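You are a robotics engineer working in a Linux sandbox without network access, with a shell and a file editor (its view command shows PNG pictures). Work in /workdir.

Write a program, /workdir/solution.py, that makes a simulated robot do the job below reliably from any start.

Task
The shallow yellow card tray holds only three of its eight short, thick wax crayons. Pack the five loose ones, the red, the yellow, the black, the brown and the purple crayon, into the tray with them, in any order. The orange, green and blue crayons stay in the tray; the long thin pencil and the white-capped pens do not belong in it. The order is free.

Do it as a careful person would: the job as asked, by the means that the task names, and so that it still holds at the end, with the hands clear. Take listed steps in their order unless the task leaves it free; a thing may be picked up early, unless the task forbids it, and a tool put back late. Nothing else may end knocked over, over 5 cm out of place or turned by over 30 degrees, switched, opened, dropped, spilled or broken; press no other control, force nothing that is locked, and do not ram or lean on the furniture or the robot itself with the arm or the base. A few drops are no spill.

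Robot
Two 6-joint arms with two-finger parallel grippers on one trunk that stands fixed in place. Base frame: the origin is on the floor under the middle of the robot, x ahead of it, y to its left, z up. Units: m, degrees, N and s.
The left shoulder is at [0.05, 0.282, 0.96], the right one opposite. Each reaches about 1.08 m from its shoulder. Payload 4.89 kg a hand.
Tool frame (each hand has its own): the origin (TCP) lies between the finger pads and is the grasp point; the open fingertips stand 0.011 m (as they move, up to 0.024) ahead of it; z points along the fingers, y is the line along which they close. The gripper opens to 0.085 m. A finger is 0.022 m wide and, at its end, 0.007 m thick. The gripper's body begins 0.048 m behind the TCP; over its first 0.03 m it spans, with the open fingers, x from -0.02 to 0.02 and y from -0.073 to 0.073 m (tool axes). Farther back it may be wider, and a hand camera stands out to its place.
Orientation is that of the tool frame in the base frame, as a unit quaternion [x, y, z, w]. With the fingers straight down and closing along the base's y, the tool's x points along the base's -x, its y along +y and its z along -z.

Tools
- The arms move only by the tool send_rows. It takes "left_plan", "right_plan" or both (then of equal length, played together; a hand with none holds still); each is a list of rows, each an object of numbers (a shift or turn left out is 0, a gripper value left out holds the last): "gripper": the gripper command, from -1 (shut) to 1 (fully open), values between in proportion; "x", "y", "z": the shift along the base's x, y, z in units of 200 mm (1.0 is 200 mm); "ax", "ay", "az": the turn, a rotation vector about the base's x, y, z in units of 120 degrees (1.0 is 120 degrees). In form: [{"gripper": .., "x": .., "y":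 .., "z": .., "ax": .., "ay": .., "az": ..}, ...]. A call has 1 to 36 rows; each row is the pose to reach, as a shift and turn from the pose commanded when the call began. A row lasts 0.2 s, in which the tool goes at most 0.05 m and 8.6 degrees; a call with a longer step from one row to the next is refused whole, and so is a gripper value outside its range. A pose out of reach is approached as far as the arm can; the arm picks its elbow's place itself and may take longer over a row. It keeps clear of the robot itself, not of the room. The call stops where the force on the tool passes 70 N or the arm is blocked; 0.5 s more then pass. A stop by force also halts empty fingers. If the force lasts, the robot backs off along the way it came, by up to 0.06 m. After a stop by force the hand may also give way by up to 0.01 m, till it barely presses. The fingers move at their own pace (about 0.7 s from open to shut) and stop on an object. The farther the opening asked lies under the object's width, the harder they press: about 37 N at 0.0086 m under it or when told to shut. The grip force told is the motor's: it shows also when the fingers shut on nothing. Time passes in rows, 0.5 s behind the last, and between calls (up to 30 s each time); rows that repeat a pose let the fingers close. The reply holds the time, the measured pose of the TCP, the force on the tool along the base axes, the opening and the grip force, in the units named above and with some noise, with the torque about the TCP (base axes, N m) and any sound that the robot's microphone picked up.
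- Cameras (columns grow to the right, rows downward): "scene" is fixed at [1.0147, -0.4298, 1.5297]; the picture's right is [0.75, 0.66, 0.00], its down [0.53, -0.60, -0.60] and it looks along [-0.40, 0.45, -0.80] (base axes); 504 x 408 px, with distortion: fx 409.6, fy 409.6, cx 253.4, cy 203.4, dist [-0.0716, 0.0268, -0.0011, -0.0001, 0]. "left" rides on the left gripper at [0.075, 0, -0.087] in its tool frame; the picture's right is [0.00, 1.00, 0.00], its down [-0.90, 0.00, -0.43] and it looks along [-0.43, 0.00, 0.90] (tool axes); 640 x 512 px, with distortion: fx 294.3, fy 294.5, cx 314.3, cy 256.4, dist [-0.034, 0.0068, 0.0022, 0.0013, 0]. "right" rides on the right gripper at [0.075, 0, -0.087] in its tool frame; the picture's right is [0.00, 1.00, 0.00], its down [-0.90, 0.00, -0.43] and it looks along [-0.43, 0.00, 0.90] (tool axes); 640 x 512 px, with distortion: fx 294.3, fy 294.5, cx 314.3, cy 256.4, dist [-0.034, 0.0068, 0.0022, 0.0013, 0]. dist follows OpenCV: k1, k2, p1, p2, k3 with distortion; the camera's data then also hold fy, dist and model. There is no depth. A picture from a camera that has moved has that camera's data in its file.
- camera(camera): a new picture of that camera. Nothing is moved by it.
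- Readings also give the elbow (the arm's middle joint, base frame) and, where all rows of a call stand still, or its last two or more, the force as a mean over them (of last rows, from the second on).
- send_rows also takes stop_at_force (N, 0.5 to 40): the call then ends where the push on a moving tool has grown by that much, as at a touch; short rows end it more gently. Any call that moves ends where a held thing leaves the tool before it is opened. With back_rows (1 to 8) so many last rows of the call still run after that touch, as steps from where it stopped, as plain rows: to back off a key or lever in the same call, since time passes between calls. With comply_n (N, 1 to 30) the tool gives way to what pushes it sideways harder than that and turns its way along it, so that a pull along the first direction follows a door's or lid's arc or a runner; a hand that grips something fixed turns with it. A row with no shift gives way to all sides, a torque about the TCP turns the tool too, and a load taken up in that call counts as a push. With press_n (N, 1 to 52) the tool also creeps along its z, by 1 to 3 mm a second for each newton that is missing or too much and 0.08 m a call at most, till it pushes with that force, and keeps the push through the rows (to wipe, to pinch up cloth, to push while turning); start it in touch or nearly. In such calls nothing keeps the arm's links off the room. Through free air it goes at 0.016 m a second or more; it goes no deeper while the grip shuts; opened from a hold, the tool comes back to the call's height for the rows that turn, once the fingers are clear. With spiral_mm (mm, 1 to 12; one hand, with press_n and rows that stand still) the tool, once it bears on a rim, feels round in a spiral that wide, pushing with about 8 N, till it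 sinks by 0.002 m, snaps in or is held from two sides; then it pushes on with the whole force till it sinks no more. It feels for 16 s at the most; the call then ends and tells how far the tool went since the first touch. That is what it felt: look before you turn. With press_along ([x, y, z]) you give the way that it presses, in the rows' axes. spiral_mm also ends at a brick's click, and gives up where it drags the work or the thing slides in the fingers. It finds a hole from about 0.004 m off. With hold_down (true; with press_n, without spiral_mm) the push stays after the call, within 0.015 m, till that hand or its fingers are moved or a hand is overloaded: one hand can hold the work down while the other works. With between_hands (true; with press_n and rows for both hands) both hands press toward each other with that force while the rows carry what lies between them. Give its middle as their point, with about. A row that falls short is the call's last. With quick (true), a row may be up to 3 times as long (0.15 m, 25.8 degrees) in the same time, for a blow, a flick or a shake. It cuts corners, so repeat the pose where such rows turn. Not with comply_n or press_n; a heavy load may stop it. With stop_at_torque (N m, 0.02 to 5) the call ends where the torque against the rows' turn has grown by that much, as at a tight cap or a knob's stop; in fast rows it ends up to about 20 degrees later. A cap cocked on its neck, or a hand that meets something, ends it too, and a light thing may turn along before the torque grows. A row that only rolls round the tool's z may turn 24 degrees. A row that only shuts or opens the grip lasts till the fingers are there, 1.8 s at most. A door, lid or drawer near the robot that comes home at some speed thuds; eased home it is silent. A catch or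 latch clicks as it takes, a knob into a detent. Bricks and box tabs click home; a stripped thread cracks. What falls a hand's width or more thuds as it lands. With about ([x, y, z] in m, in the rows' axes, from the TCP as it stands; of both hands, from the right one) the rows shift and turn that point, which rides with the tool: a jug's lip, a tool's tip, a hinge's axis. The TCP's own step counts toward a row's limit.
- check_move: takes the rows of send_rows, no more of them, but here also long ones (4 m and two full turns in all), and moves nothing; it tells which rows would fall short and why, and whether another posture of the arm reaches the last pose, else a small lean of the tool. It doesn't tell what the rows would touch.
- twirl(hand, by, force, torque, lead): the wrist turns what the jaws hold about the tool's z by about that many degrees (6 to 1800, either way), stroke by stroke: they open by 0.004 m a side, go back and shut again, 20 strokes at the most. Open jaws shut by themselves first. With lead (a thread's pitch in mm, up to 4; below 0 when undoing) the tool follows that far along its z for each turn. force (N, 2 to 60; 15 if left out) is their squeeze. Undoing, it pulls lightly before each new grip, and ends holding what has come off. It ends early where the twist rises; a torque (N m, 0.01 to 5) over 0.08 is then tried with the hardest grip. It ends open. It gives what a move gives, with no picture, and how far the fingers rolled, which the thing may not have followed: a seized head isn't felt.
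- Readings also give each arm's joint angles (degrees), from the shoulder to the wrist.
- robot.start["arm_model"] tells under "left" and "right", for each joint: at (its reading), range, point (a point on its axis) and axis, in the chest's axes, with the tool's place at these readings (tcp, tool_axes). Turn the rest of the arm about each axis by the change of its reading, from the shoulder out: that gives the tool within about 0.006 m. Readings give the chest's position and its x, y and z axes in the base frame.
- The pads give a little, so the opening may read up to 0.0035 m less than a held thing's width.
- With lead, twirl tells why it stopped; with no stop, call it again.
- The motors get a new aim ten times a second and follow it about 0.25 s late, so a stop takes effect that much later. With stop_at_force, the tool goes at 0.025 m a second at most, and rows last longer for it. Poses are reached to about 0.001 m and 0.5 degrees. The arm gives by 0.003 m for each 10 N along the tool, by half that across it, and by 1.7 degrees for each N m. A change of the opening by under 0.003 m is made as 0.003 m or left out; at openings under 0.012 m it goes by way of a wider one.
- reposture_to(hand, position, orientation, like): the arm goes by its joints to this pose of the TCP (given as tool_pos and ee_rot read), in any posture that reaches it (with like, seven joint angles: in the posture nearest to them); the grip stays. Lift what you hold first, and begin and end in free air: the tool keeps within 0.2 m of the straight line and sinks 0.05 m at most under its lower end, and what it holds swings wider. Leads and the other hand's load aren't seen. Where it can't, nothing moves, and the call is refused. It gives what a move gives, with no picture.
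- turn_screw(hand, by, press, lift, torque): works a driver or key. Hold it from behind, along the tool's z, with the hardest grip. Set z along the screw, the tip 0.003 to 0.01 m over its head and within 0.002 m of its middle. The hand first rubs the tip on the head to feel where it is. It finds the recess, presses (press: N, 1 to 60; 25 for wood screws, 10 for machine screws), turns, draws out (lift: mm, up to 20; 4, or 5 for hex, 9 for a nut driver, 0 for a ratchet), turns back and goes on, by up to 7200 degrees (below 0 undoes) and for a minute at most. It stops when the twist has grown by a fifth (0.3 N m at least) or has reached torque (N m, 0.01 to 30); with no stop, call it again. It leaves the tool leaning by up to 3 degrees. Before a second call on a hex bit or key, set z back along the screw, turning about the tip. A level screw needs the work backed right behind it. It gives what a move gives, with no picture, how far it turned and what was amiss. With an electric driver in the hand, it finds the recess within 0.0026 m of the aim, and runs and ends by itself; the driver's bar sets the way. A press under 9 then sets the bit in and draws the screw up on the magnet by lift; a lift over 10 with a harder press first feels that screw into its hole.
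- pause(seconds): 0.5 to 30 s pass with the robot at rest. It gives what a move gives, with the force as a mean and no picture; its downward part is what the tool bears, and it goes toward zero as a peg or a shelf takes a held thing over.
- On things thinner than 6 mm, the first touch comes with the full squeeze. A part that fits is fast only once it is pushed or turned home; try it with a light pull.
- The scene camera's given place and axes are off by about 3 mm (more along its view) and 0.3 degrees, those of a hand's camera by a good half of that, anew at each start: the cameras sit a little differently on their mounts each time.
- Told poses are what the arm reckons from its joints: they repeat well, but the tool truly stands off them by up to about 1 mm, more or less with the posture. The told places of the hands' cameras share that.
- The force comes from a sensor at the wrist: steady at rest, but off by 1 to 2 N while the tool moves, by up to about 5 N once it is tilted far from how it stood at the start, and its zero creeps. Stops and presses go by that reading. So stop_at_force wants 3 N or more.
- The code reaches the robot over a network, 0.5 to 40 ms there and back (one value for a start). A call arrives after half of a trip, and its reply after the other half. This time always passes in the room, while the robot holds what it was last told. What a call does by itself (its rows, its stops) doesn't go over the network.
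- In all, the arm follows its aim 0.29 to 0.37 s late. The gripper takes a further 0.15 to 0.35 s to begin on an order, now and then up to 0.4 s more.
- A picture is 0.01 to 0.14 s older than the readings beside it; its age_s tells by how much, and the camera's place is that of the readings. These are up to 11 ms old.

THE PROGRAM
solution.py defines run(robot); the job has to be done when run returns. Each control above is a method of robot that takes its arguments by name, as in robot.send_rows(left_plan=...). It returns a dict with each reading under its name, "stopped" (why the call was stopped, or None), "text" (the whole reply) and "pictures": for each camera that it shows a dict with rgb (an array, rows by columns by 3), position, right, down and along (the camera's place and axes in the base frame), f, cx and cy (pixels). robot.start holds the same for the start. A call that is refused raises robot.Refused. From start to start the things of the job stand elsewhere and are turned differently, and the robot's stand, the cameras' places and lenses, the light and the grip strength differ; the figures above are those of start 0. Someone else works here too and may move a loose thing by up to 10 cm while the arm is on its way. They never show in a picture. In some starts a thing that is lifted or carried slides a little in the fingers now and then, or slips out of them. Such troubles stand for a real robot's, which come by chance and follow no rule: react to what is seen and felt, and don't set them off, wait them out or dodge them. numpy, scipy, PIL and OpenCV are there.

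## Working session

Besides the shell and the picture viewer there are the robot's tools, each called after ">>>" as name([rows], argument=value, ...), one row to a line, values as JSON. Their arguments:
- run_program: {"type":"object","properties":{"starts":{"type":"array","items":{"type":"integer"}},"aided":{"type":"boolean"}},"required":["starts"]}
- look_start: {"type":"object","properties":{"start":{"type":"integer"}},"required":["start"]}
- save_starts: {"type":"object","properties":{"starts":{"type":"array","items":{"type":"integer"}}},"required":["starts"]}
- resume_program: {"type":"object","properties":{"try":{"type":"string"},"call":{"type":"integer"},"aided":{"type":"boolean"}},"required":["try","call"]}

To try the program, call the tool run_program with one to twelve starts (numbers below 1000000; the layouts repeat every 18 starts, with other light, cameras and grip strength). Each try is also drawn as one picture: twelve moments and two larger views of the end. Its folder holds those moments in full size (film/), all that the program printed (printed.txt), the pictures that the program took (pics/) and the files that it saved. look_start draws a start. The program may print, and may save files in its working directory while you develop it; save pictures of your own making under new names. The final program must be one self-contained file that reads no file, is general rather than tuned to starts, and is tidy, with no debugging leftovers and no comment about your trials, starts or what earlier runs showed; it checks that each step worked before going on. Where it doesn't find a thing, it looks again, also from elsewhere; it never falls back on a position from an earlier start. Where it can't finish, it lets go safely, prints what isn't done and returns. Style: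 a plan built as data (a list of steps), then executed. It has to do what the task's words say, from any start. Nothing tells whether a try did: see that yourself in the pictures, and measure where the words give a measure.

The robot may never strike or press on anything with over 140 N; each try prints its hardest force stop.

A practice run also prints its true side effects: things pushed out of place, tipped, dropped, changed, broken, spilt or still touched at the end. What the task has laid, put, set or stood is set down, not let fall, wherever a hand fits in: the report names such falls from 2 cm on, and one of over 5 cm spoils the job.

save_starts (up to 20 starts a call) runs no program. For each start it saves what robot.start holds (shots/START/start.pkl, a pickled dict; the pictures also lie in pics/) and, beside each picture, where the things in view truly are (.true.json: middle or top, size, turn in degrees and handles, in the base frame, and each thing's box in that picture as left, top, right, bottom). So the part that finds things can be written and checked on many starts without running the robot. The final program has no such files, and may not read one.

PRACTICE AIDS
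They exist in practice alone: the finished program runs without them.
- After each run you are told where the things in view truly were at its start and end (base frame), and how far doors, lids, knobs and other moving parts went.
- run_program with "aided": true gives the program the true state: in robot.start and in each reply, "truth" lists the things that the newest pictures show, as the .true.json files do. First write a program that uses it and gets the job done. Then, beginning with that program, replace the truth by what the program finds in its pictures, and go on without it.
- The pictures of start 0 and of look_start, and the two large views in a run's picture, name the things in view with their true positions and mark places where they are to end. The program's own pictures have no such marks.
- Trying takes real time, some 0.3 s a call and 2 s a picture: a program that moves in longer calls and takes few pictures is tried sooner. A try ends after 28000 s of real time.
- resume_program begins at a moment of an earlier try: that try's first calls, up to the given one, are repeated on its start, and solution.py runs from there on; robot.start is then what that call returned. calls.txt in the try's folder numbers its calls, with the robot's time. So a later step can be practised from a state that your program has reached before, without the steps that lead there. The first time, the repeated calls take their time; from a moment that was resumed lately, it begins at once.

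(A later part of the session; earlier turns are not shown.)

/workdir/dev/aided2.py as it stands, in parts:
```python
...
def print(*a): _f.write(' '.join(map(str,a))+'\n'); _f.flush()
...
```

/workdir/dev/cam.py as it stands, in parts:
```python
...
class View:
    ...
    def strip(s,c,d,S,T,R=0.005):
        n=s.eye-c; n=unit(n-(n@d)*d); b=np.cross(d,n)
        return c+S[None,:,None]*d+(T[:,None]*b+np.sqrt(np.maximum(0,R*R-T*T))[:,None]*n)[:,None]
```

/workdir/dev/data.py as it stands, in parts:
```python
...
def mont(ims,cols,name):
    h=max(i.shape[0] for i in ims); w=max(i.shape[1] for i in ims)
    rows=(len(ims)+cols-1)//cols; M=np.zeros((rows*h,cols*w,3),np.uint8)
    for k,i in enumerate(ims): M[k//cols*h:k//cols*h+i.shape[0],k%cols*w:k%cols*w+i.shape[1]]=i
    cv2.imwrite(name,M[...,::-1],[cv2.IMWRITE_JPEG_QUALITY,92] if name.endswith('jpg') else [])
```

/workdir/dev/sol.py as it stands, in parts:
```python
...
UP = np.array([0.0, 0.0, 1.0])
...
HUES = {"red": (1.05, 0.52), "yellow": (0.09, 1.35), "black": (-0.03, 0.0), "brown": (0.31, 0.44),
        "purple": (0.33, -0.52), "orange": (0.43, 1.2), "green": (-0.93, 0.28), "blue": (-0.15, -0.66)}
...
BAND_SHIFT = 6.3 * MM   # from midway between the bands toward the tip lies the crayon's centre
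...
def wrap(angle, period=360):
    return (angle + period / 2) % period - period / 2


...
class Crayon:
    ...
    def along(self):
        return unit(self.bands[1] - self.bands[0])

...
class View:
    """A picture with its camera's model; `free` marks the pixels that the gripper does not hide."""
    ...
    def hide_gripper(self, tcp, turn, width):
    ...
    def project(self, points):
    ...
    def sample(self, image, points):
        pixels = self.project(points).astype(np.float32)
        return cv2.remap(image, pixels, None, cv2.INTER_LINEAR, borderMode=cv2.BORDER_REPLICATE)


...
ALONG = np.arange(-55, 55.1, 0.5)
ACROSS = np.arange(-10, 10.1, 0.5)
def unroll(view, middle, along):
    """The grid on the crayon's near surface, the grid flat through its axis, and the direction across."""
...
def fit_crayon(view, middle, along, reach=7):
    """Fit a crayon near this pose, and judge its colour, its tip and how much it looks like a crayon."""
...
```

```bash
cd /workdir && sed -n 338,660p dev/sol.py
```

```text
            ray = middle + (s * along + t * side) * MM - view.eye
            bands.append(view.eye + ray * (middle[2] - view.eye[2]) / ray[2])
        middle, along = (bands[0] + bands[1]) / 2, unit(bands[1] - bands[0])
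    return np.array(bands), profile[list(pair)]


def name_colour(tone):
    """The nearest crayon colour, however much glare pales it, and how far off it is."""
    r, g, b = tone
    hue, known = np.array([r - g, (r + g) / 2 - b]), np.array(list(HUES.values()))
    depth = np.clip(known @ hue / (known * known).sum(1), 0.55, 1.45)
    off = np.linalg.norm(hue - depth[:, None] * known, axis=1)
    off += 0.1 * np.abs(np.log(depth)) * [colour != "black" for colour in HUES]
    return list(HUES)[off.argmin()], off.min()


def fit_crayon(view, middle, along, reach=7):
    """Fit a crayon near this pose, and judge its colour, its tip and how much it looks like a crayon."""
    bands, contrast = fit_bands(view, middle, along, reach)
    gap = np.linalg.norm(bands[1] - bands[0])
    surface, flat, _ = unroll(view, bands.mean(0), unit(bands[1] - bands[0]))
    wrapper = np.ix_(np.abs(ACROSS) <= 3, (np.abs(ALONG) < 34) & (np.abs(np.abs(ALONG) - gap / 2 / MM) > 3))
    body = view.sample(view.tone, surface[wrapper]).reshape(-1, 3)
    hue = body - body.mean(1, keepdims=True)
    mottle = np.percentile(np.linalg.norm(hue - np.median(hue, 0), axis=1), 70)
    body = np.median(body, 0)
    colour, off_colour = name_colour(body)
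    tone = view.sample(view.tone, flat)

    def patch(s, length, t, width):
        return tone[np.ix_(np.abs(ACROSS - t) <= width / 2, np.abs(ALONG - s) <= length / 2)].mean((0, 1))

    def cone(s, t):
        inner = patch(s, 4, t, 2)
        stands_out = (inner - patch(s, 4, t - 4, 1)) @ (inner - patch(s, 4, t + 4, 1))
        return np.sqrt(max(0, stands_out)) - 0.87 * np.std(inner - body)

    edges = 0.02 + np.array([max(np.linalg.norm(patch(s, 20, side * t - 1, 1) - patch(s, 20, side * t + 1, 1))
                                 for t in (4, 5, 6)) for s in (-20, 0, 20) for side in (-1, 1)])
    cones = [max(cone(s, t) for t in (-1, 0, 1)) for s in (-43.5, 43.5)]
    quality = np.cbrt(np.clip(contrast.min(), 0, 0.6) * min(np.exp(np.log(edges).mean()), 0.6) * min(edges.min(), 0.4))
    quality *= np.exp(-(mottle / 0.45) ** 2 - (off_colour / 0.35) ** 2 - ((gap - BAND_GAP - MM) / (8 * MM)) ** 2)
    quality *= np.interp(max(cones), [0, 0.3], [0.7, 1]) * (view.sample(view.free, surface[wrapper]).mean() > 0.8)
    return Crayon(colour, bands, contrast, cones[1] - cones[0], quality)


def find_crayons(view, height):
    """The crayons in a picture by colour, taken to lie level with their axes at this height."""
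    found = {}
    for crayon in sorted((fit_crayon(view, *place) for place in rod_places(view, height)), key=lambda c: -c.quality):
        taken = any(np.linalg.norm(other.axis - crayon.bands[:, None], axis=-1).min(1).max() < 4 * MM
                    for other in found.values())
        if crayon.quality > 0.15 and not taken:
            found.setdefault(crayon.colour, crayon)
    return found


# ---------------------------------------------------------------- moving

class Arm:
    """One arm with its gripper and camera. Poses are a TCP and (yaw, roll, pitch)."""

    def __init__(self, robot, side):
        self.robot, self.side, self.reading = robot, side, robot.start
        self.goal = self.pose()
        self.camera_shift = 0.0   # of the camera on its mount, along the tool's y
        self.home = np.array([0.55, 0.4 if side == "left" else -0.4, self.goal[0][2]])
        model = robot.start["arm_model"][side]
        joints = np.array(model["point"]) + robot.start["chest position"]
        hinge, wrist_axis = np.array(model["axis"][1]), np.array(model["axis"][5])
        wrist_step = (joints[6] - joints[5]) @ wrist_axis
        wrist = joints[5] + wrist_step * wrist_axis
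        self.shoulder, self.side_step, self.wrist_step = joints[0], (wrist - joints[0]) @ hinge, abs(wrist_step)
        self.links = [np.linalg.norm(np.cross(joints[b] - joints[a], hinge)) for a, b in ((1, 3), (3, 4))]
        self.tool_length = np.linalg.norm(np.add(model["tcp"], robot.start["chest position"]) - wrist)

    def pose(self):
        turn = Rotation.from_quat(self.reading[self.side + "_ee_rot"]) * FINGERS_DOWN.inv()
        return np.array(self.reading[self.side + "_tool_pos"]), turn.as_euler("ZXY", degrees=True) * [1, 1, -1]

    @property
    def width(self):
        return self.reading[self.side + "_width"]

    @property
    def holding(self):
        return 7.5 * MM < self.width < 12.5 * MM

    @property
    def tip_height(self):
        tcp, angles = self.pose()
        return tcp[2] - finger_depth(angles, self.width)

    def bend(self, tcp, ahead):
        """The elbow's bend with the fingers pointing along `ahead`; zero where the arm is too short."""
        wrist = tcp - self.tool_length * ahead - self.shoulder
        swing = np.arctan2(wrist[..., 1], wrist[..., 0])
        swing = swing - np.arcsin(np.clip(self.side_step / np.hypot(wrist[..., 0], wrist[..., 1]), -1, 1))
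        hinge = np.stack([-np.sin(swing), np.cos(swing), 0 * swing], -1)
        outward = np.cross(ahead, hinge)
        outward /= np.linalg.norm(outward, axis=-1, keepdims=True)
        span = ((wrist - self.wrist_step * outward - self.side_step * hinge) ** 2).sum(-1)
        a, b = self.links
        return np.degrees(np.arccos(np.clip((span - a * a - b * b) / (2 * a * b), -1, 1)))

    def posture(self, point, yaw, rolls, pitches):
        """(cost, angles) of the most upright way to work at a point with the tool along this yaw or against it."""
        angles = np.array([(wrap(yaw + flip), r, p) for flip in (0, 180) for r in rolls for p in pitches], float)
        ahead = orient(angles).apply([0, 0, 1])
        bend = np.minimum(*(self.bend(point + UP * rise - 24 * MM * ahead, ahead) for rise in (0, HOVER)))
        turn, roll, pitch = np.abs(angles).T
        cost = 1.5 * roll + 0.5 * pitch + 0.7 * np.maximum(0, 30 - bend) + np.interp(turn, [0, 90, 135], [0, 1, 6])
        cost += OUT_OF_REACH * ((bend < 17) | (turn > 135))
        return cost.min(), angles[cost.argmin()]

    def move(self, tcp=None, angles=None, width=None, step=30 * MM, feel=False):
        """Go straight to a pose. With `feel` a touch ends the move; tell whether it did."""
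        start, start_angles = self.goal
        tcp = start if tcp is None else tcp
        angles = start_angles if angles is None else np.asarray(angles, float)
        count = int(np.ceil(max(1, np.linalg.norm(tcp - start) / step, np.abs(angles - start_angles).sum() / 7)))
        if count > 36:
            halfway = (start + tcp) / 2, (start_angles + angles) / 2
            return self.move(*halfway, width, step, feel) or self.move(tcp, angles, width, step, feel)
        rows = []
        for share in np.arange(1, count + 1) / count:
            turn = orient(start_angles + share * (angles - start_angles)) * orient(start_angles).inv()
            values = np.r_[share * (tcp - start) / 0.2, turn.as_rotvec(degrees=True) / 120]
            rows.append(dict(zip(("x", "y", "z", "ax", "ay", "az"), values.tolist())))
        if width is not None:
            rows[0]["gripper"] = float(2 * width / OPEN - 1)
        guard = {"stop_at_force": TOUCH_FORCE} if feel else {}
        self.reading = self.robot.send_rows(**{self.side + "_plan": rows}, **guard)
        stopped = self.reading["stopped"]
        on_goal = np.linalg.norm(self.pose()[0] - tcp) < 2.5 * MM and np.abs(self.pose()[1] - angles).max() < 2
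        self.goal = (tcp, angles) if on_goal and not stopped else self.pose()
        if stopped and not feel:
            raise Trouble(f"the {self.side} arm {stopped}")
        return bool(stopped)

    def shift(self, offset, **how):
        return self.move(self.goal[0] + offset, **how)

    def set_width(self, width):
        for _ in range(3):
            self.move(width=width)
            if abs(self.width - width) < 2 * MM or (width == GRIP and self.reading[self.side + "_grip_force"] > 10):
                return

    def feel_down(self, height):
        """Lower the fingertips till something is touched, lift off again, and tell how far over `height` that was."""
        for above, step in ((25 * MM, 12 * MM), (6 * MM, 2.5 * MM), (-6 * MM, MM)):
            way = self.tip_height - height - above
            if way > MM and self.shift(-UP * way, step=step, feel=True):
                touch = self.tip_height - height
                self.shift(UP * 0.8 * MM)
                return touch
        raise Trouble(f"the {self.side} hand felt nothing under it")

    def let_go(self):
        self.set_width(RELEASE)
        self.shift(-orient(self.goal[1]).apply([0, 0, 22 * MM]), step=6 * MM)

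    def look(self):
        view = View(self.robot.camera(camera=self.side)["pictures"][self.side])
        tcp, angles = self.pose()
        view.eye += orient(angles).apply([0, self.camera_shift, 0])
        view.hide_gripper(tcp, orient(angles), self.width)
        return view


# ---------------------------------------------------------------- the job

class Job:
    """What is known of the table, and the steps that work on it."""

    def __init__(self, robot):
        self.robot = robot
        self.arms = [Arm(robot, "left"), Arm(robot, "right")]
        self.arm = self.arms[0]   # the one at work
        self.tray = None
        self.table_felt = False
        self.seen = {}            # colour: the crayon as last seen
        self.row = {}             # colour: (u, slant) of those that lie crosswise on the tray's floor
        self.berths = []          # (point, yaw) of bare places on the table, where crayons have lain
        self.lay_angles = None    # of the hand that holds a crayon, when it comes to lay it
        self.in_hand = None       # that crayon's centre and pointing direction in the tool's frame
        self.tries = Counter()

    @property
    def table(self):
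        return self.tray.centre[2]

    def on_table(self, point):
        return np.array([point[0], point[1], self.table])

    # -- getting about

    def rise(self, arm):
        missing = self.table + HOVER - arm.tip_height if self.tray else 0
        if missing > 5 * MM:
            arm.shift(UP * missing, step=15 * MM)

    def park(self, arm):
        if level_distance(arm.goal[0], arm.home) > 20 * MM:
            self.rise(arm)
            arm.move(arm.home, (0, 0, 0), OPEN, step=40 * MM)

    def travel(self, arm, tcp, angles, width):
        """Bring an empty hand to a pose over the table, with the other one out of the way."""
        self.park(self.arms[arm is self.arms[0]])
        self.arm = arm
        self.rise(arm)
        arm.move(tcp, angles, width, step=40 * MM)

    def look_from(self, tcp, arm=None):
        """A picture with the hand at this place, or as near to it as the arm reaches."""
        arm = arm or min(self.arms, key=lambda arm: level_distance(arm.shoulder, tcp))
        while arm.bend(tcp, -UP) < 25 and level_distance(tcp, arm.shoulder) > 0.5:
            tcp = tcp + unit((arm.shoulder - tcp) * [1, 1, 0]) * 5 * MM
        self.travel(arm, tcp, (0, 0, 0), OPEN)
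        return arm.look()

    # -- finding things

    def tray_sightings(self):
        yield find_tray(View(self.robot.camera(camera="scene")["pictures"]["scene"]))
        for x, y in ((0.75, 0.0), (0.75, 0.3), (0.75, -0.3), (0.9, 0.15), (0.9, -0.15), (0.55, 0.0)):
            yield find_tray(self.look_from(np.array([x, y, self.arm.home[2]])))

    def close_in(self, tray):
        """Look at a sighted tray from high up till all of it shows, and only then from near: (tray, view)."""
        table = self.table if self.table_felt else None
        for _ in range(3):
            if tray is None:
                break
            tray = find_tray(self.look_from(np.array([*tray.centre[:2], self.arm.home[2]])), table)
            if tray and tray.cover > 0.8:
                view = self.look_from(tray.centre + UP * TRAY_VIEW)
                return find_tray(view, table), view
        return None, None

    def locate_tray(self):
        """Find the tray and its filled end; its size in the pictures gives the table's height."""
        for sighting in self.tray_sightings():
            tray, view = self.close_in(sighting)
            crayons = find_crayons(view, tray.centre[2] + TRAY_FLOOR + RADIUS) if tray else {}
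            places = [tray.local(crayons[colour].centre)[0] for colour in STAYING if colour in crayons]
            if places:
                tray.yaw += 180 * (np.mean(places) > 0)
                self.tray = tray
                self.take_stock(tray, crayons)
                return
        raise Trouble("the tray is nowhere to be seen")

    def note(self, crayons):
        """Remember where crayons lie; only a clear sighting tells that one has gone elsewhere."""
        for colour, crayon in crayons.items():
            before = self.seen.get(colour)
            if before is None or crayon.quality > 0.25 or level_distance(before.centre, crayon.centre) < 15 * MM:
                self.seen[colour] = crayon

    def search(self, colours, near):
        """Look over the table from one place after another, nearest first, till these crayons are found."""
        offsets = [(0, -0.17), (0, 0.17), (-0.1, 0), (0.1, 0), (0, -0.36), (0, 0.36), (0.14, -0.2), (0.14, 0.2),
                   (-0.14, -0.25), (-0.14, 0.25)]
        points = [self.tray.centre + [x, y, 0] for x, y in offsets]
        if near is not None:
            points = [self.on_table(near)] + sorted(points, key=lambda point: level_distance(point, near))
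        for point in points:
            if all(colour in self.seen for colour in colours):
                break
            self.note(find_crayons(self.look_from(point + UP * TABLE_VIEW), self.table + RADIUS))
        self.berths += [(self.on_table(c.centre), c.yaw) for c in self.seen.values() if not self.at_tray(c)]

    def survey(self):
        self.search([colour for colour in HUES if colour not in self.row], None)

    def at_tray(self, crayon):
        return self.tray.beyond(crayon.axis, TRAY_OUTER).min() < 0

    def take_stock(self, tray, crayons):
        """Note which crayons lie crosswise on the tray's floor. One that is hidden keeps its place in the row."""
        self.note(crayons)
        self.row = {colour: place for colour, place in self.row.items() if colour not in crayons}
        inside = [c for c in crayons.values() if tray.beyond(c.bands, TRAY_INNER).max() < 0]
        for crayon in sorted(inside, key=lambda c: c.gap):
            tips = (1, -1) if abs(crayon.tip) < 0.2 else (1,)
            centres = [tray.local(crayon.bands.mean(0) + tip * BAND_SHIFT * crayon.pointing) for tip in tips]
            u, v = min(centres, key=lambda centre: abs(centre[1]))
            slant = abs(wrap(crayon.yaw - tray.yaw - 90, 180))
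            on_rim = abs(v) + HALF_LENGTH * np.cos(np.radians(slant)) > TRAY_INNER[1] + 2.5 * MM
            raised = crayon.gap > np.median([c.gap for c in inside]) + 1.3 * MM
            on_others = raised and any(abs(u - other) < 8 * MM for other, _ in self.row.values())
            if slant < 20 and not on_rim and not on_others:
                self.row[crayon.colour] = (u, slant)

    def inspect(self):
        """Look into the tray, from more places if a crayon that should be there does not show; tell which showed."""
        showed = set()
        for offset in ((0, 0, 0), (0.04, 0, 0.02), (-0.03, 0.03, 0.02)):
            view = self.look_from(self.tray.centre + UP * TRAY_VIEW + offset, self.arm)
            tray = find_tray(view, self.table)
            if tray is None or tray.cover < 0.6:
                self.locate_tray()
                continue
            tray = tray.turned_like(self.tray)
            if not tray.matches(self.tray, 7 * MM, 3):
                self.tray = tray
            crayons = find_crayons(view, self.table + TRAY_FLOOR + RADIUS)
            self.take_stock(tray, crayons)
            showed |= set(crayons)
            if showed >= set(self.row):
                break
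        return showed

    # -- making room

    def widest_gap(self):
        """The widest bare stretch of the tray's floor: its two ends in u and the number of crayons beyond each."""
        spans = sorted((u, RADIUS + 14 * MM * np.tan(np.radians(slant))) for u, slant in self.row.values())
        starts = [-TRAY_INNER[0]] + [u + half for u, half in spans]
        ends = [u - half for u, half in spans] + [TRAY_INNER[0]]
```

```bash
cd /workdir && cat dev/data.py dev/t13.py; head -32 runs/007_start1003/trace.txt | cut -c1-420; echo; head -32 runs/007_start800010/trace.txt | cut -c1-420; ls runs/007_start1003 runs/007_start1003/pics | head -30
```

```text
import pickle,glob,json,numpy as np,cv2
def logs():
    out=[]
    for f in sorted(glob.glob('/workdir/runs/00[345]_start*/log.pkl')):
        for i,e in enumerate(pickle.load(open(f,'rb'))):
            e['id']=f.split('/')[-2]+':%d'%i; out.append(e)
    return out
def shots():
    out=[]
    for s in range(18):
        st=pickle.load(open(f'/workdir/shots/{s}/start.pkl','rb'))
        for c,p in st['pictures'].items():
            f=glob.glob(f'/workdir/shots/{s}/pics/*{c}*.true.json')[0]
            out.append(dict(id=f'shot{s}:{c}',tag='start',cam=c,pic=p,truth=json.load(open(f))['things'],state=st))
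    return out
def mont(ims,cols,name):
    h=max(i.shape[0] for i in ims); w=max(i.shape[1] for i in ims)
    rows=(len(ims)+cols-1)//cols; M=np.zeros((rows*h,cols*w,3),np.uint8)
    for k,i in enumerate(ims): M[k//cols*h:k//cols*h+i.shape[0],k%cols*w:k%cols*w+i.shape[1]]=i
    cv2.imwrite(name,M[...,::-1],[cv2.IMWRITE_JPEG_QUALITY,92] if name.endswith('jpg') else [])
from data import *
from sol import *
import time,collections
from multiprocessing import Pool
cv2.setNumThreads(1)
L=logs()+shots()
def mk(e):
    c=e['cam']; st=e['state']; v=View(e['pic'])
    if c!='scene': v.hide_gripper(np.array(st[c+'_tool_pos']),Rotation.from_quat(st[c+'_ee_rot']),st[c+'_width'])
    return v
def work(n):
    e=L[n]; v=mk(e); o=[o for o in e['truth'] if o['name']=='crayon tray inside']; out=dict(id=e['id'],tag=e['tag']+e['cam'][0]*(e['cam']=='scene'))
    if o:
        o=o[0]; f=find_tray(v); out['free']=None if f is None else np.r_[(f.centre-o['top']+[0,0,.002])*1000,wrap(f.yaw-o['yaw'],180),f.cover]
    if e['tag']=='tray':
        t=find_tray(v,0.76).turned_like(Tray(0,o['yaw'])); C=find_crayons(v,0.767); j=Job.__new__(Job); j.row={}; j.seen={}; j.take_stock(t,C)
        T=Tray(np.array(o['top']),o['yaw']); U=sorted(T.local(np.array(c['centre']))[0] for c in e['truth'] if c['name']=='wax crayon' and T.beyond(np.array(c['centre']),TRAY_INNER)<0)
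        u=sorted(x[0] for x in j.row.values()); out['n']=(len(U),len(u),[c for c in C if c not in j.row and t.beyond(C[c].centre,TRAY_INNER)<0],[c for c in HUES if c not in C])
        if len(U)==len(u): out['du']=np.subtract(u,U)*1000; g=np.array([C[c].gap for c in j.row]); out['dg']=(g-np.median(g))*1000; out['q']=[C[c].quality for c in j.row]
    return out
if __name__=='__main__':
    np.set_printoptions(suppress=True,precision=2,linewidth=170)
    R=Pool(2).map(work,[n for n,e in enumerate(L) if e['tag'] in('survey','tray','start')])
    for tag in('starts','start','survey','tray'):
        A=[r['free'] for r in R if r['tag']==tag and 'free' in r]; B=np.array([a for a in A if a is not None]); print(tag,len(A),len(B)); print(np.percentile(B,[0,5,50,95,100],axis=0))
    print([(r['id'],r['n']) for r in R if 'n' in r and r['n'][0]!=r['n'][1]])
    for k in('du','dg','q'): print(k,np.percentile(np.concatenate([r[k] for r in R if k in r]),[0,1,5,50,95,99,100]))
LOCATE_TRAY
      1 r 2.0 [549.7, -399.8, 1010.9] [-0.0, 0.0, -0.0] err [-0.3, 0.2, -0.1] F [0.0, 0.2, 0.5] w 0.0853 0.0 elb 109.4  
      2 l 4.4 [772.1, 102.7, 1068.0] [-0.0, 0.0, -0.0] err [-0.1, 0.4, 0.0] F [-0.3, -0.2, 0.6] w 0.0853 0.2 elb 45.1  
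   look (3, 'left')
      4 l 6.4 [774.9, 108.9, 860.5] [-0.0, 0.0, -0.0] err [0.2, 0.1, 0.5] F [-0.3, -0.2, 0.7] w 0.0853 0.0 elb 66.6  
   look (5, 'left')
   note [('blue', [745.0, 126.0], 60, 0.49, -1.05, 53.8), ('green', [735.0, 133.0], 60, 0.47, 1.3, 53.8), ('black', [798.0, -27.0], 0, 0.46, -0.77, 53.2), ('brown', [799.0, -97.0], 0, 0.4, -0.35, 53.4), ('orange', [730.0, 149.0], 65, 0.38, 0.57, 53.7), ('red', [797.0, 297.0], -5, 0.34, -0.66, 51.3)]
   take_stock ([774.5, 109.8, 759.8], 330.0, 1.0, [('green', -45.9, 0.0), ('blue', -34.0, 0.1)], 'v', [-0.4, 0.2])
SURVEY
      6 l 10.3 [549.8, 400.3, 1068.1] [-0.0, -0.0, 0.0] err [-0.2, 0.3, 0.1] F [0.1, -0.3, 1.4] w 0.0853 0.1 elb 102.8  
      7 r 13.2 [774.3, -59.8, 930.2] [0.0, -0.0, -0.0] err [-0.2, 0.4, 0.4] F [-0.2, 0.3, -0.4] w 0.0853 0.0 elb 56.1  
   look (8, 'right')
   note [('black', [798.0, -29.0], 0, 0.45, -0.54, 53.0), ('purple', [798.0, -166.0], 0, 0.44, -1.35, 52.9), ('brown', [798.0, -98.0], 0, 0.4, -0.7, 52.9), ('orange', [725.0, 137.0], 61, 0.35, -0.67, 53.9)]
      9 r 17.6 [549.6, -399.9, 1011.0] [-0.0, 0.0, -0.0] err [-0.4, 0.1, 0.0] F [-0.1, 0.6, -0.3] w 0.0853 0.1 elb 109.4  
      10 l 20.9 [774.3, 280.5, 929.6] [-0.0, 0.0, -0.0] err [-0.2, 0.7, -0.2] F [0.0, 0.1, 0.6] w 0.0853 0.1 elb 74.4  
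   look (11, 'left')
   note [('orange', [727.0, 136.0], 60, 0.46, -0.49, 54.4), ('red', [799.0, 300.0], 0, 0.4, -0.75, 53.9), ('yellow', [800.0, 231.0], 0, 0.35, -1.68, 54.0)]
   order ['orange', 'black', 'brown', 'purple', 'yellow', 'red']
PICK orange True
      12 l 24.8 [725.9, 136.9, 833.9] [60.0, 0.0, 0.0] err [-0.7, 0.9, 0.1] F [0.4, 0.6, 0.7] w 0.0243 0.1 elb 80.8  
   look (13, 'left')
   note [('orange', [724.0, 139.0], 60, 0.36, -0.91, 54.6)]
      14 l 28.2 [724.7, 139.2, 814.1] [60.0, 0.0, 0.0] err [0.2, 0.0, 0.2] F [-0.4, 0.0, 0.9] w 0.0151 0.1 elb 82.0  
      15 l 29.2 [724.6, 139.1, 809.0] [60.0, 0.0, 0.0] err [0.1, -0.1, 0.3] F [0.3, 0.0, 1.0] w 0.0151 0.0 elb 82.2 feel 
      16 l 30.9 [724.9, 139.0, 801.2] [60.0, 0.0, 0.0] err [0.4, -0.2, 11.5] F [-0.2, 0.3, 2.5] w 0.0151 0.0 elb 82.3 feel stopped in row 6 (left hand): the force on the tool changed by as much as was asked; the c
      17 l 31.9 [724.8, 139.0, 801.4] [60.0, 0.0, 0.0] err [-0.1, 0.0, -0.6] F [0.1, 0.5, 1.3] w 0.0151 0.1 elb 82.4  
   feel_down 17.2
      18 l 33.6 [724.6, 139.3, 802.0] [60.0, 0.0, 0.0] err [-0.3, 0.3, 0.0] F [-0.2, 0.6, 0.6] w 0.0049 0.0 elb 82.4  
  TROUBLE pick the fingers missed the orange crayon
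RECOVER orange
      19 l 34.8 [724.6, 139.3, 802.0] [60.0, 0.0, 0.0] err [-0.3, 0.3, 0.0] F [-0.1, 0.6, 0.7] w 0.0135 0.1 elb 82.4  
      20 l 36.3 [724.6, 139.3, 823.8] [60.0, 0.0, 0.0] err [-0.3, 0.4, -0.2] F [-0.4, 0.6, -0.2] w 0.0135 0.1 elb 81.7  

LOCATE_TRAY
      1 l 2.0 [549.3, 400.2, 996.8] [-0.0, -0.0, 0.0] err [-0.7, 0.2, -0.6] F [0.8, 0.3, 0.0] w 0.0851 0.0 elb 111.0  
      2 r 4.7 [753.0, -6.8, 996.3] [-0.0, 0.0, -0.0] err [-0.3, 0.7, -1.1] F [0.0, -0.6, 0.4] w 0.0851 0.1 elb 46.8  
   look (3, 'right')
      4 r 6.3 [769.9, -19.1, 857.3] [-0.0, 0.0, -0.0] err [0.5, 0.1, -0.2] F [0.8, 0.0, 0.2] w 0.0851 0.1 elb 57.0  
   look (5, 'right')
   note [('green', [754.0, 24.0], 20, 0.49, 1.54, 53.9), ('blue', [758.0, 13.0], 20, 0.48, -1.33, 53.8), ('orange', [750.0, 35.0], 21, 0.44, -1.03, 53.9), ('brown', [797.0, -197.0], 0, 0.34, -0.6, 53.1), ('red', [798.0, 199.0], 0, 0.18, -0.18, 53.2)]
   take_stock ([769.6, -19.3, 757.8], 290.2, 1.0, [('orange', -57.6, 0.8), ('green', -46.3, 0.2), ('blue', -34.2, 0.0)], 'v', [-0.2, 0.4, -0.2])
SURVEY
      6 r 8.7 [769.5, -189.3, 927.6] [-0.0, 0.0, -0.0] err [-0.1, -0.0, -0.2] F [0.1, 0.2, 0.2] w 0.0851 0.1 elb 70.4  
   look (7, 'right')
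   note [('purple', [798.0, -269.0], 0, 0.49, -1.31, 53.7), ('brown', [798.0, -199.0], 0, 0.37, -0.72, 53.8), ('black', [799.0, -129.0], 0, 0.35, -0.51, 53.9)]
      8 r 12.3 [549.5, -399.7, 1084.7] [-0.0, 0.0, 0.0] err [-0.5, 0.3, 0.0] F [0.6, -0.4, -0.7] w 0.0851 0.1 elb 100.8  
      9 l 14.7 [769.6, 150.6, 927.8] [-0.0, 0.0, -0.0] err [-0.0, -0.1, 0.0] F [0.3, 0.8, -0.1] w 0.0851 0.2 elb 67.2  
   look (10, 'left')
   note [('black', [796.0, -129.0], 0, 0.43, -0.64, 53.8), ('red', [797.0, 200.0], 0, 0.22, -0.47, 53.6)]
      11 l 18.2 [549.3, 400.2, 997.3] [-0.0, -0.0, 0.0] err [-0.7, 0.2, -0.1] F [0.3, 0.1, -0.2] w 0.0851 0.1 elb 111.0  
      12 r 21.2 [669.6, -19.1, 927.1] [0.0, -0.0, -0.0] err [-0.0, 0.2, -0.7] F [0.1, -0.1, 0.4] w 0.0851 0.0 elb 74.0  
   look (13, 'right')
   note [('purple', [797.0, -269.0], 0, 0.47, -0.89, 53.7)]
      14 r 23.9 [847.2, -30.4, 926.9] [0.0, -0.0, -0.0] err [-0.0, -0.1, -0.9] F [-0.5, -0.3, -0.2] w 0.0851 0.0 elb 25.4  
   look (15, 'right')
   note [('purple', [798.0, -268.0], 0, 0.5, -1.18, 53.8), ('black', [798.0, -129.0], 0, 0.42, -0.62, 53.9), ('brown', [798.0, -199.0], 0, 0.4, -0.67, 53.8), ('red', [799.0, 202.0], 0, 0.2, -0.09, 54.0)]
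      16 r 28.3 [770.2, -378.7, 927.8] [0.0, -0.0, -0.0] err [0.6, 0.6, 0.0] F [0.2, -0.1, 0.0] w 0.0851 0.1 elb 78.1  
   look (17, 'right')
   note [('purple', [799.0, -269.0], 0, 0.47, -1.1, 53.9), ('black', [799.0, -128.0], 179, 0.44, 0.67, 54.0), ('brown', [799.0, -199.0], -5, 0.32, -0.65, 52.9)]
      18 r 31.4 [550.1, -399.3, 1083.6] [-0.0, -0.0, 0.0] err [0.1, 0.7, -1.1] F [1.2, -0.1, -0.2] w 0.0851 0.2 elb 100.8  
      19 l 33.3 [769.8, 341.0, 927.8] [-0.0, 0.0, -0.0] err [0.2, 0.3, 0.0] F [0.1, 0.1, 0.7] w 0.0851 0.1 elb 77.4  
   look (20, 'left')
   note [('red', [796.0, 201.0], 0, 0.36, -0.45, 53.8), ('brown', [796.0, 131.0], 0, 0.2, -1.54, 53.9)]
      21 l 36.1 [549.9, 400.7, 996.9] [-0.0, -0.0, 0.0] err [-0.1, 0.7, -0.5] F [1.1, 0.1, -0.5] w 0.0851 0.0 elb 110.9  
      22 r 39.9 [909.5, -219.2, 928.0] [0.0, -0.0, -0.0] err [-0.1, 0.1, 0.2] F [0.2, 0.0, 0.0] w 0.0851 0.1 elb 28.8  
runs/007_start1003:
calls.txt
film
film.png
pics
printed.txt
solution.py
trace.txt

runs/007_start1003/pics:
000_left.json
000_left.png
000_right.json
000_right.png
000_scene.json
000_scene.png
001_scene.json
001_scene.png
004_left.json
004_left.png
007_left.json
007_left.png
011_right.json
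011_right.png
015_left.json
015_left.png
017_left.json
017_left.png
030_left.json
030_left.png
```

```bash
cd /workdir && cat runs/007_start1003/pics/007_left.json; ls runs/007_start800010/pics | head -40; head -30 runs/007_start800010/calls.txt; python - <<'E'
import cv2,numpy as np,glob
f=sorted(glob.glob('runs/007_start800010/pics/*left.png'))
print(f[:8])
ims=[cv2.imread(x) for x in ['runs/007_start1003/pics/007_left.png',f[1],f[2],f[3]]]
cv2.imwrite('dev/m.png',np.vstack([np.hstack(ims[:2]),np.hstack(ims[2:])]))
E
```

```text
{"position": [0.6997, 0.1104, 0.9474], "right": [-0.002, 1.0, 0.0001], "down": [0.9034, 0.0018, 0.4288], "along": [0.4288, 0.001, -0.9034], "f": 294.3, "cx": 314.3, "cy": 256.4, "fy": 294.5, "dist": [-0.034, 0.0068, 0.0022, 0.0013, 0], "model": "radial", "age_s": 0.049}000_left.json
000_left.png
000_right.json
000_right.png
000_scene.json
000_scene.png
001_scene.json
001_scene.png
004_right.json
004_right.png
007_right.json
007_right.png
009_right.json
009_right.png
013_left.json
013_left.png
017_right.json
017_right.png
020_right.json
020_right.png
022_right.json
022_right.png
026_left.json
026_left.png
030_right.json
030_right.png
034_left.json
034_left.png
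036_left.json
036_left.png
039_left.json
039_left.png
041_left.json
041_left.png
043_left.json
043_left.png
046_left.json
046_left.png
048_left.json
048_left.png
1 0.1 s camera
2 2.0 s send_rows
3 4.7 s send_rows
4 4.7 s camera
5 6.3 s send_rows
6 6.3 s camera
7 8.7 s send_rows
8 8.7 s camera
9 12.3 s send_rows
10 14.7 s send_rows
11 14.7 s camera
12 18.2 s send_rows
13 21.2 s send_rows
14 21.2 s camera
15 23.9 s send_rows
16 23.9 s camera
17 28.3 s send_rows
18 28.3 s camera
19 31.4 s send_rows
20 33.3 s send_rows
21 33.3 s camera
22 36.1 s send_rows
23 39.9 s send_rows
24 39.9 s camera
25 44.7 s send_rows
26 47.6 s send_rows
27 47.6 s camera
28 50.5 s send_rows
29 50.5 s camera
30 53.1 s send_rows
['runs/007_start800010/pics/000_left.png', 'runs/007_start800010/pics/013_left.png', 'runs/007_start800010/pics/026_left.png', 'runs/007_start800010/pics/034_left.png', 'runs/007_start800010/pics/036_left.png', 'runs/007_start800010/pics/039_left.png', 'runs/007_start800010/pics/041_left.png', 'runs/007_start800010/pics/043_left.png']
```

View /workdir/dev/m.png

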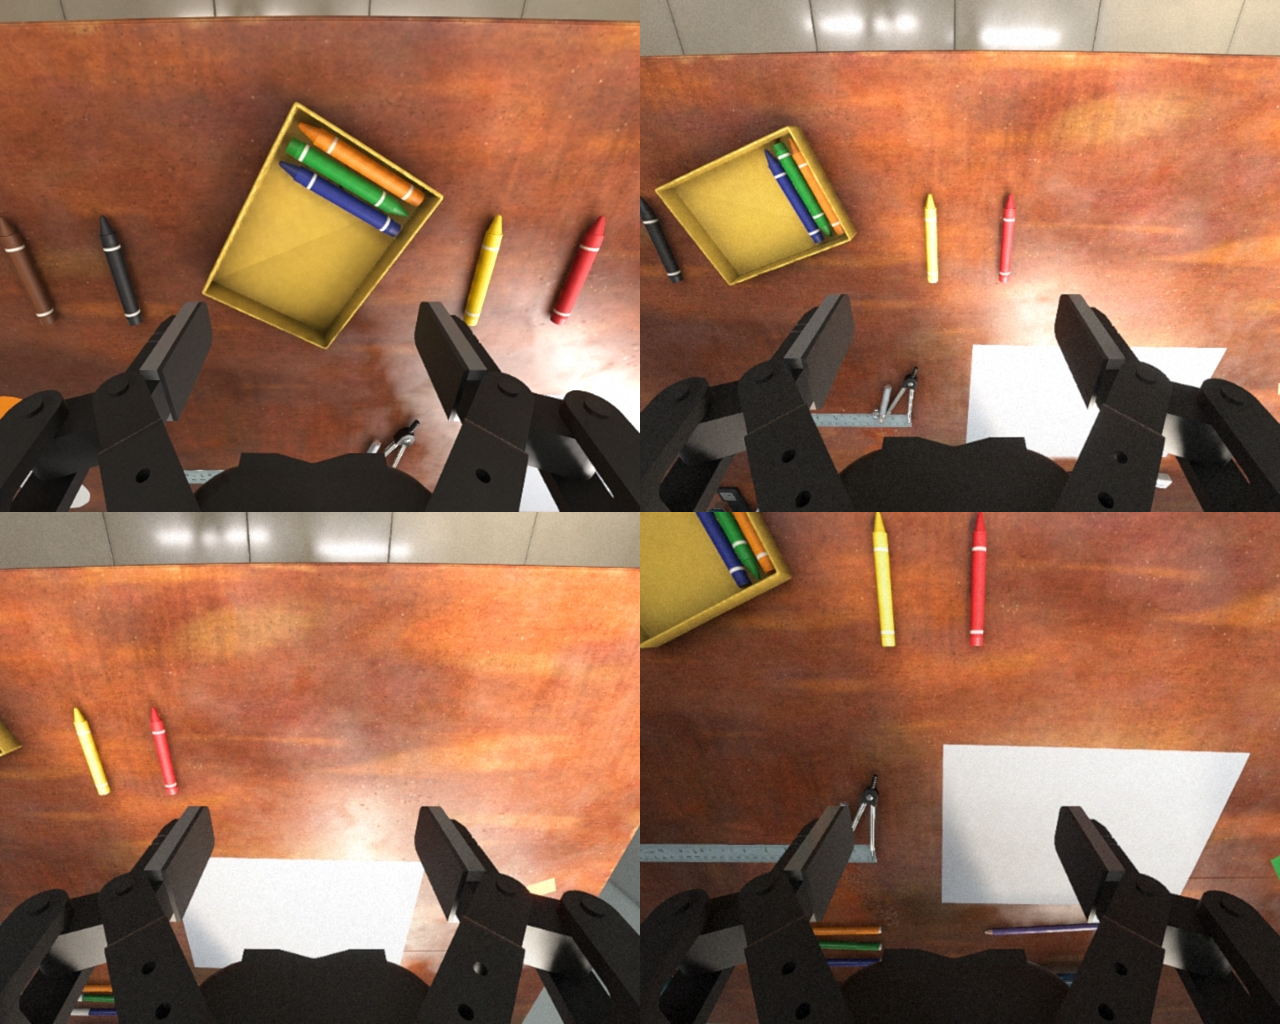

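```bash
cd /workdir/dev && cat > data2.py <<'E'
"""pictures of unaided runs, with the step they belong to"""
import glob,json,re,os,numpy as np,cv2,pickle
from scipy.spatial.transform import Rotation
def layout(n):
    T={}
    for f in glob.glob(f'/workdir/shots/{n%18}/pics/*.true.json'):
        for o in json.load(open(f))['things']: T[(o['name'],tuple(np.round(o.get('centre',o.get('top')),3)))]=o
    return list(T.values())
def runpics(*prefix):
    out=[]
    for d in sorted(sum((glob.glob(f'/workdir/runs/{a}*') for a in prefix),[])):
        files=[f for f in sorted(glob.glob(d+'/pics/*.png'),key=lambda f:int(os.path.basename(f).split('_')[0])) if not os.path.basename(f).startswith('000') and 'scene' not in f]
        W={'l':.085,'r':.085}; step=None; looks=[]; picked=[]
        for l in open(d+'/trace.txt'):
            m=re.match(r'\s+\d+ ([lr]) .* w (\S+)',l)
            if m: W[m[1]]=float(m[2])
            elif l[0].isupper():
                step=l.strip()
                if step.startswith('LAY'): picked=picked+[step.split()[1]]
            elif l.startswith('   look'): s=l.split("'")[1]; looks.append((s,W[s[0]],step,picked))
        for f,(s,w,step,picked) in zip(files,looks):
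            assert s in f,(f,s)
            p=json.load(open(f[:-3]+'json')); R=np.array([p['right'],p['down'],p['along']])
            T=np.array([[0,1,0],[-.9034,0,-.4288],[-.4288,0,.9034]])
            rot=Rotation.from_matrix(R.T@T); tcp=np.array(p['position'])-rot.apply([.075,0,-.087])
            out.append(dict(id=d.split('/')[-1]+':'+os.path.basename(f)[:-4],file=f,pic=p,tcp=tcp,rot=rot,width=w,step=step,picked=picked,start=int(d.split('start')[-1]),cam=s))
    return out
def view(e,sol):
    v=sol.View(dict(e['pic'],rgb=cv2.imread(e['file'])[...,::-1])); v.hide_gripper(e['tcp'],e['rot'],e['width']); return v
E
python - <<'E'
from data2 import *
import collections
D=runpics('006','007'); print(len(D),collections.Counter(e['step'].split()[0] for e in D))
print([o for o in layout(13) if 'crayon' in o['name']][:4])
print(set(o['name'] for o in layout(13)))
E
```

```text
518 Counter({'PICK': 168, 'CHECK_PACKED': 77, 'LAY': 74, 'MAKE_ROOM': 63, 'RECOVER': 61, 'SURVEY': 31, 'LOCATE_TRAY': 30, 'CHECK_ALL': 14})
[{'name': 'wax crayon', 'centre': [0.8, 0.3, 0.765], 'size': [0.01, 0.01, 0.086], 'yaw': -90.0, 'tilt': 90, 'foot_top_z': [0.76, 0.77], 'box': [333, 270, 342, 324]}, {'name': 'crayon tray inside', 'top': [0.775, 0.109, 0.762], 'size': [0.126, 0.092], 'yaw': -30.0}, {'name': 'wax crayon', 'centre': [0.8, 0.23, 0.765], 'size': [0.01, 0.01, 0.086], 'yaw': -90.0, 'tilt': 90, 'foot_top_z': [0.76, 0.77], 'box': [283, 270, 292, 324]}, {'name': 'wax crayon', 'centre': [0.8, -0.03, 0.765], 'size': [0.01, 0.01, 0.086], 'yaw': -90.0, 'tilt': 90, 'foot_top_z': [0.76, 0.77], 'box': [95, 270, 119, 324]}]
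{'crayon tray inside', 'left table drawer', 'crayon tray', 'wax crayon', 'compass head'}
```

```bash
cd /workdir/dev && cat >> data2.py <<'E'
def truth(e):
    """colour -> (centre, pointing) for crayons that still lie where they began"""
    L=layout(e['start']); tr=[o for o in L if o['name']=='crayon tray inside'][0]
    C=[o for o in L if o['name']=='wax crayon']; out={}
    h=lambda y:np.array([np.cos(np.radians(y)),np.sin(np.radians(y)),0])
    loose=sorted([o for o in C if o['centre'][2]<0.766],key=lambda o:-o['centre'][1])
    assert len(loose)==5,(e['id'],len(loose))
    for c,o in zip(('red','yellow','black','brown','purple'),loose):
        if c not in e['picked']: out[c]=(np.array(o['centre']),h(o['yaw']-90))
    stay=sorted([o for o in C if o['centre'][2]>0.766],key=lambda o:(np.subtract(o['centre'],tr['top']))@h(tr['yaw']))
    for c,o in zip(('orange','green','blue'),stay): out[c]=(np.array(o['centre']),h(o['yaw']-90))
    return out
E
cat > t20.py <<'E'
from data2 import *
import sol; from sol import *
from multiprocessing import Pool
cv2.setNumThreads(1)
D=runpics('006','007')
def work(e):
    v=view(e,sol); T=truth(e); out=[]
    for c,(p,d) in T.items():
        ax=p+np.linspace(-.043,.043,20)[:,None]*d
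        if v.sample(v.free,ax[None]).mean()<0.99 or np.linalg.norm(p-v.eye)>0.33: continue
        px=v.project(ax)
        if px.min()<3 or px[:,0].max()>636 or px[:,1].max()>508: continue
        f=fit_crayon(v,p-BAND_SHIFT*d,d)
        s,fl,_=unroll(v,f.bands.mean(0),f.along)
        body=np.median(v.sample(v.rgb,s[np.ix_(np.abs(ACROSS)<=3,np.abs(ALONG)<22)]).reshape(-1,3),0)
        out.append(dict(id=e['id'],step=e['step'],c=c,named=f.colour,q=f.quality,tip=f.tip*np.sign(f.along@d),dy=wrap(f.yaw-np.degrees(np.arctan2(d[1],d[0])),180),body=body,con=f.contrast,dist=np.linalg.norm(p-v.eye),err=(f.bands.mean(0)+BAND_SHIFT*d-p)*1000,gap=f.gap*1000))
    return out
if __name__=='__main__':
    R=sum(Pool(2).map(work,D),[]); pickle.dump(R,open('r20.pkl','wb'))
    np.set_printoptions(suppress=True,precision=2,linewidth=170)
    for c in HUES:
        A=[r for r in R if r['c']==c]
        print(c,len(A),'misnamed',sum(r['named']!=c for r in A),'q',np.percentile([r['q'] for r in A],[0,2,10,50]),'tip',np.percentile([r['tip'] for r in A],[0,2,10,50]),'dy',np.percentile([abs(r['dy']) for r in A],[50,90,98,100]))
E
python t20.py
```

```text
red 87 misnamed 0 q [0.17 0.19 0.26 0.41] tip [0.15 0.17 0.24 0.74] dy [0.21 0.85 5.38 5.58]
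yellow 165 misnamed 54 q [0.05 0.07 0.09 0.21] tip [1.04 1.06 1.25 1.53] dy [0.2  0.4  0.7  0.78]
black 62 misnamed 0 q [0.3  0.31 0.36 0.43] tip [0.13 0.3  0.49 0.72] dy [0.11 0.29 0.36 0.47]
brown 83 misnamed 0 q [0.25 0.28 0.34 0.4 ] tip [-0.01  0.2   0.57  0.75] dy [0.23 0.54 1.9  5.2 ]
purple 70 misnamed 0 q [0.34 0.41 0.43 0.47] tip [0.55 1.03 1.11 1.33] dy [0.15 0.38 0.45 0.49]
orange 253 misnamed 0 q [0.12 0.3  0.36 0.45] tip [-0.56 -0.35  0.09  1.03] dy [0.43 1.24 2.8  4.67]
green 241 misnamed 1 q [0.09 0.33 0.38 0.48] tip [-0.49  0.86  1.01  1.29] dy [0.3  0.49 0.66 0.93]
blue 245 misnamed 0 q [0.3  0.36 0.41 0.48] tip [0.57 0.93 1.15 1.33] dy [0.36 0.67 1.21 2.81]
```

```bash
cd /workdir/dev && cat > crop.py <<'E'
from data2 import *
from data import mont
import sol
def crop(v,p,d,scale=4,label=''):
    s=np.arange(-58,58,1/scale); t=np.arange(-16,16,1/scale); side=np.cross(sol.UP,d)
    pts=p+(s[None,:,None]*d+t[:,None,None]*side)/1000
    im=np.clip(cv2.remap(v.rgb,v.project(pts).astype(np.float32),None,cv2.INTER_CUBIC),0,255).astype(np.uint8).copy()
    cv2.putText(im,label,(2,10),0,0.36,(0,255,255),1); return im
E
python - <<'E'
from crop import *
from sol import *
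D={e['id']:e for e in runpics('006','007')}; R=pickle.load(open('r20.pkl','rb'))
bad=[r for r in R if r['c']!='yellow' and (abs(r['dy'])>2 or r['tip']<0.05 or r['q']<0.2)]
print(len(bad))
ims=[]
import random; random.seed(1); random.shuffle(bad)
for r in bad[:24]+[r for r in R if r['c']=='yellow' and r['q']<0.12][::12][:3]:
    e=D[r['id']]; v=view(e,sol); p,d=truth(e)[r['c']]
    f=fit_crayon(v,p-BAND_SHIFT*d,d)
    im=crop(v,p,d,4,f"{r['id'][9:]} q{r['q']:.2f} t{r['tip']:.2f} dy{r['dy']:.1f} d{r['dist']:.2f}")
    for b in f.bands: cv2.circle(im,(int(((b-p)@d*1000+58)*4),int(((b-p)@np.cross(UP,d)*1000+16)*4)),3,(255,0,255),-1)
    ims.append(im)
mont(ims,3,'m.png')
E
```

```text
50
```

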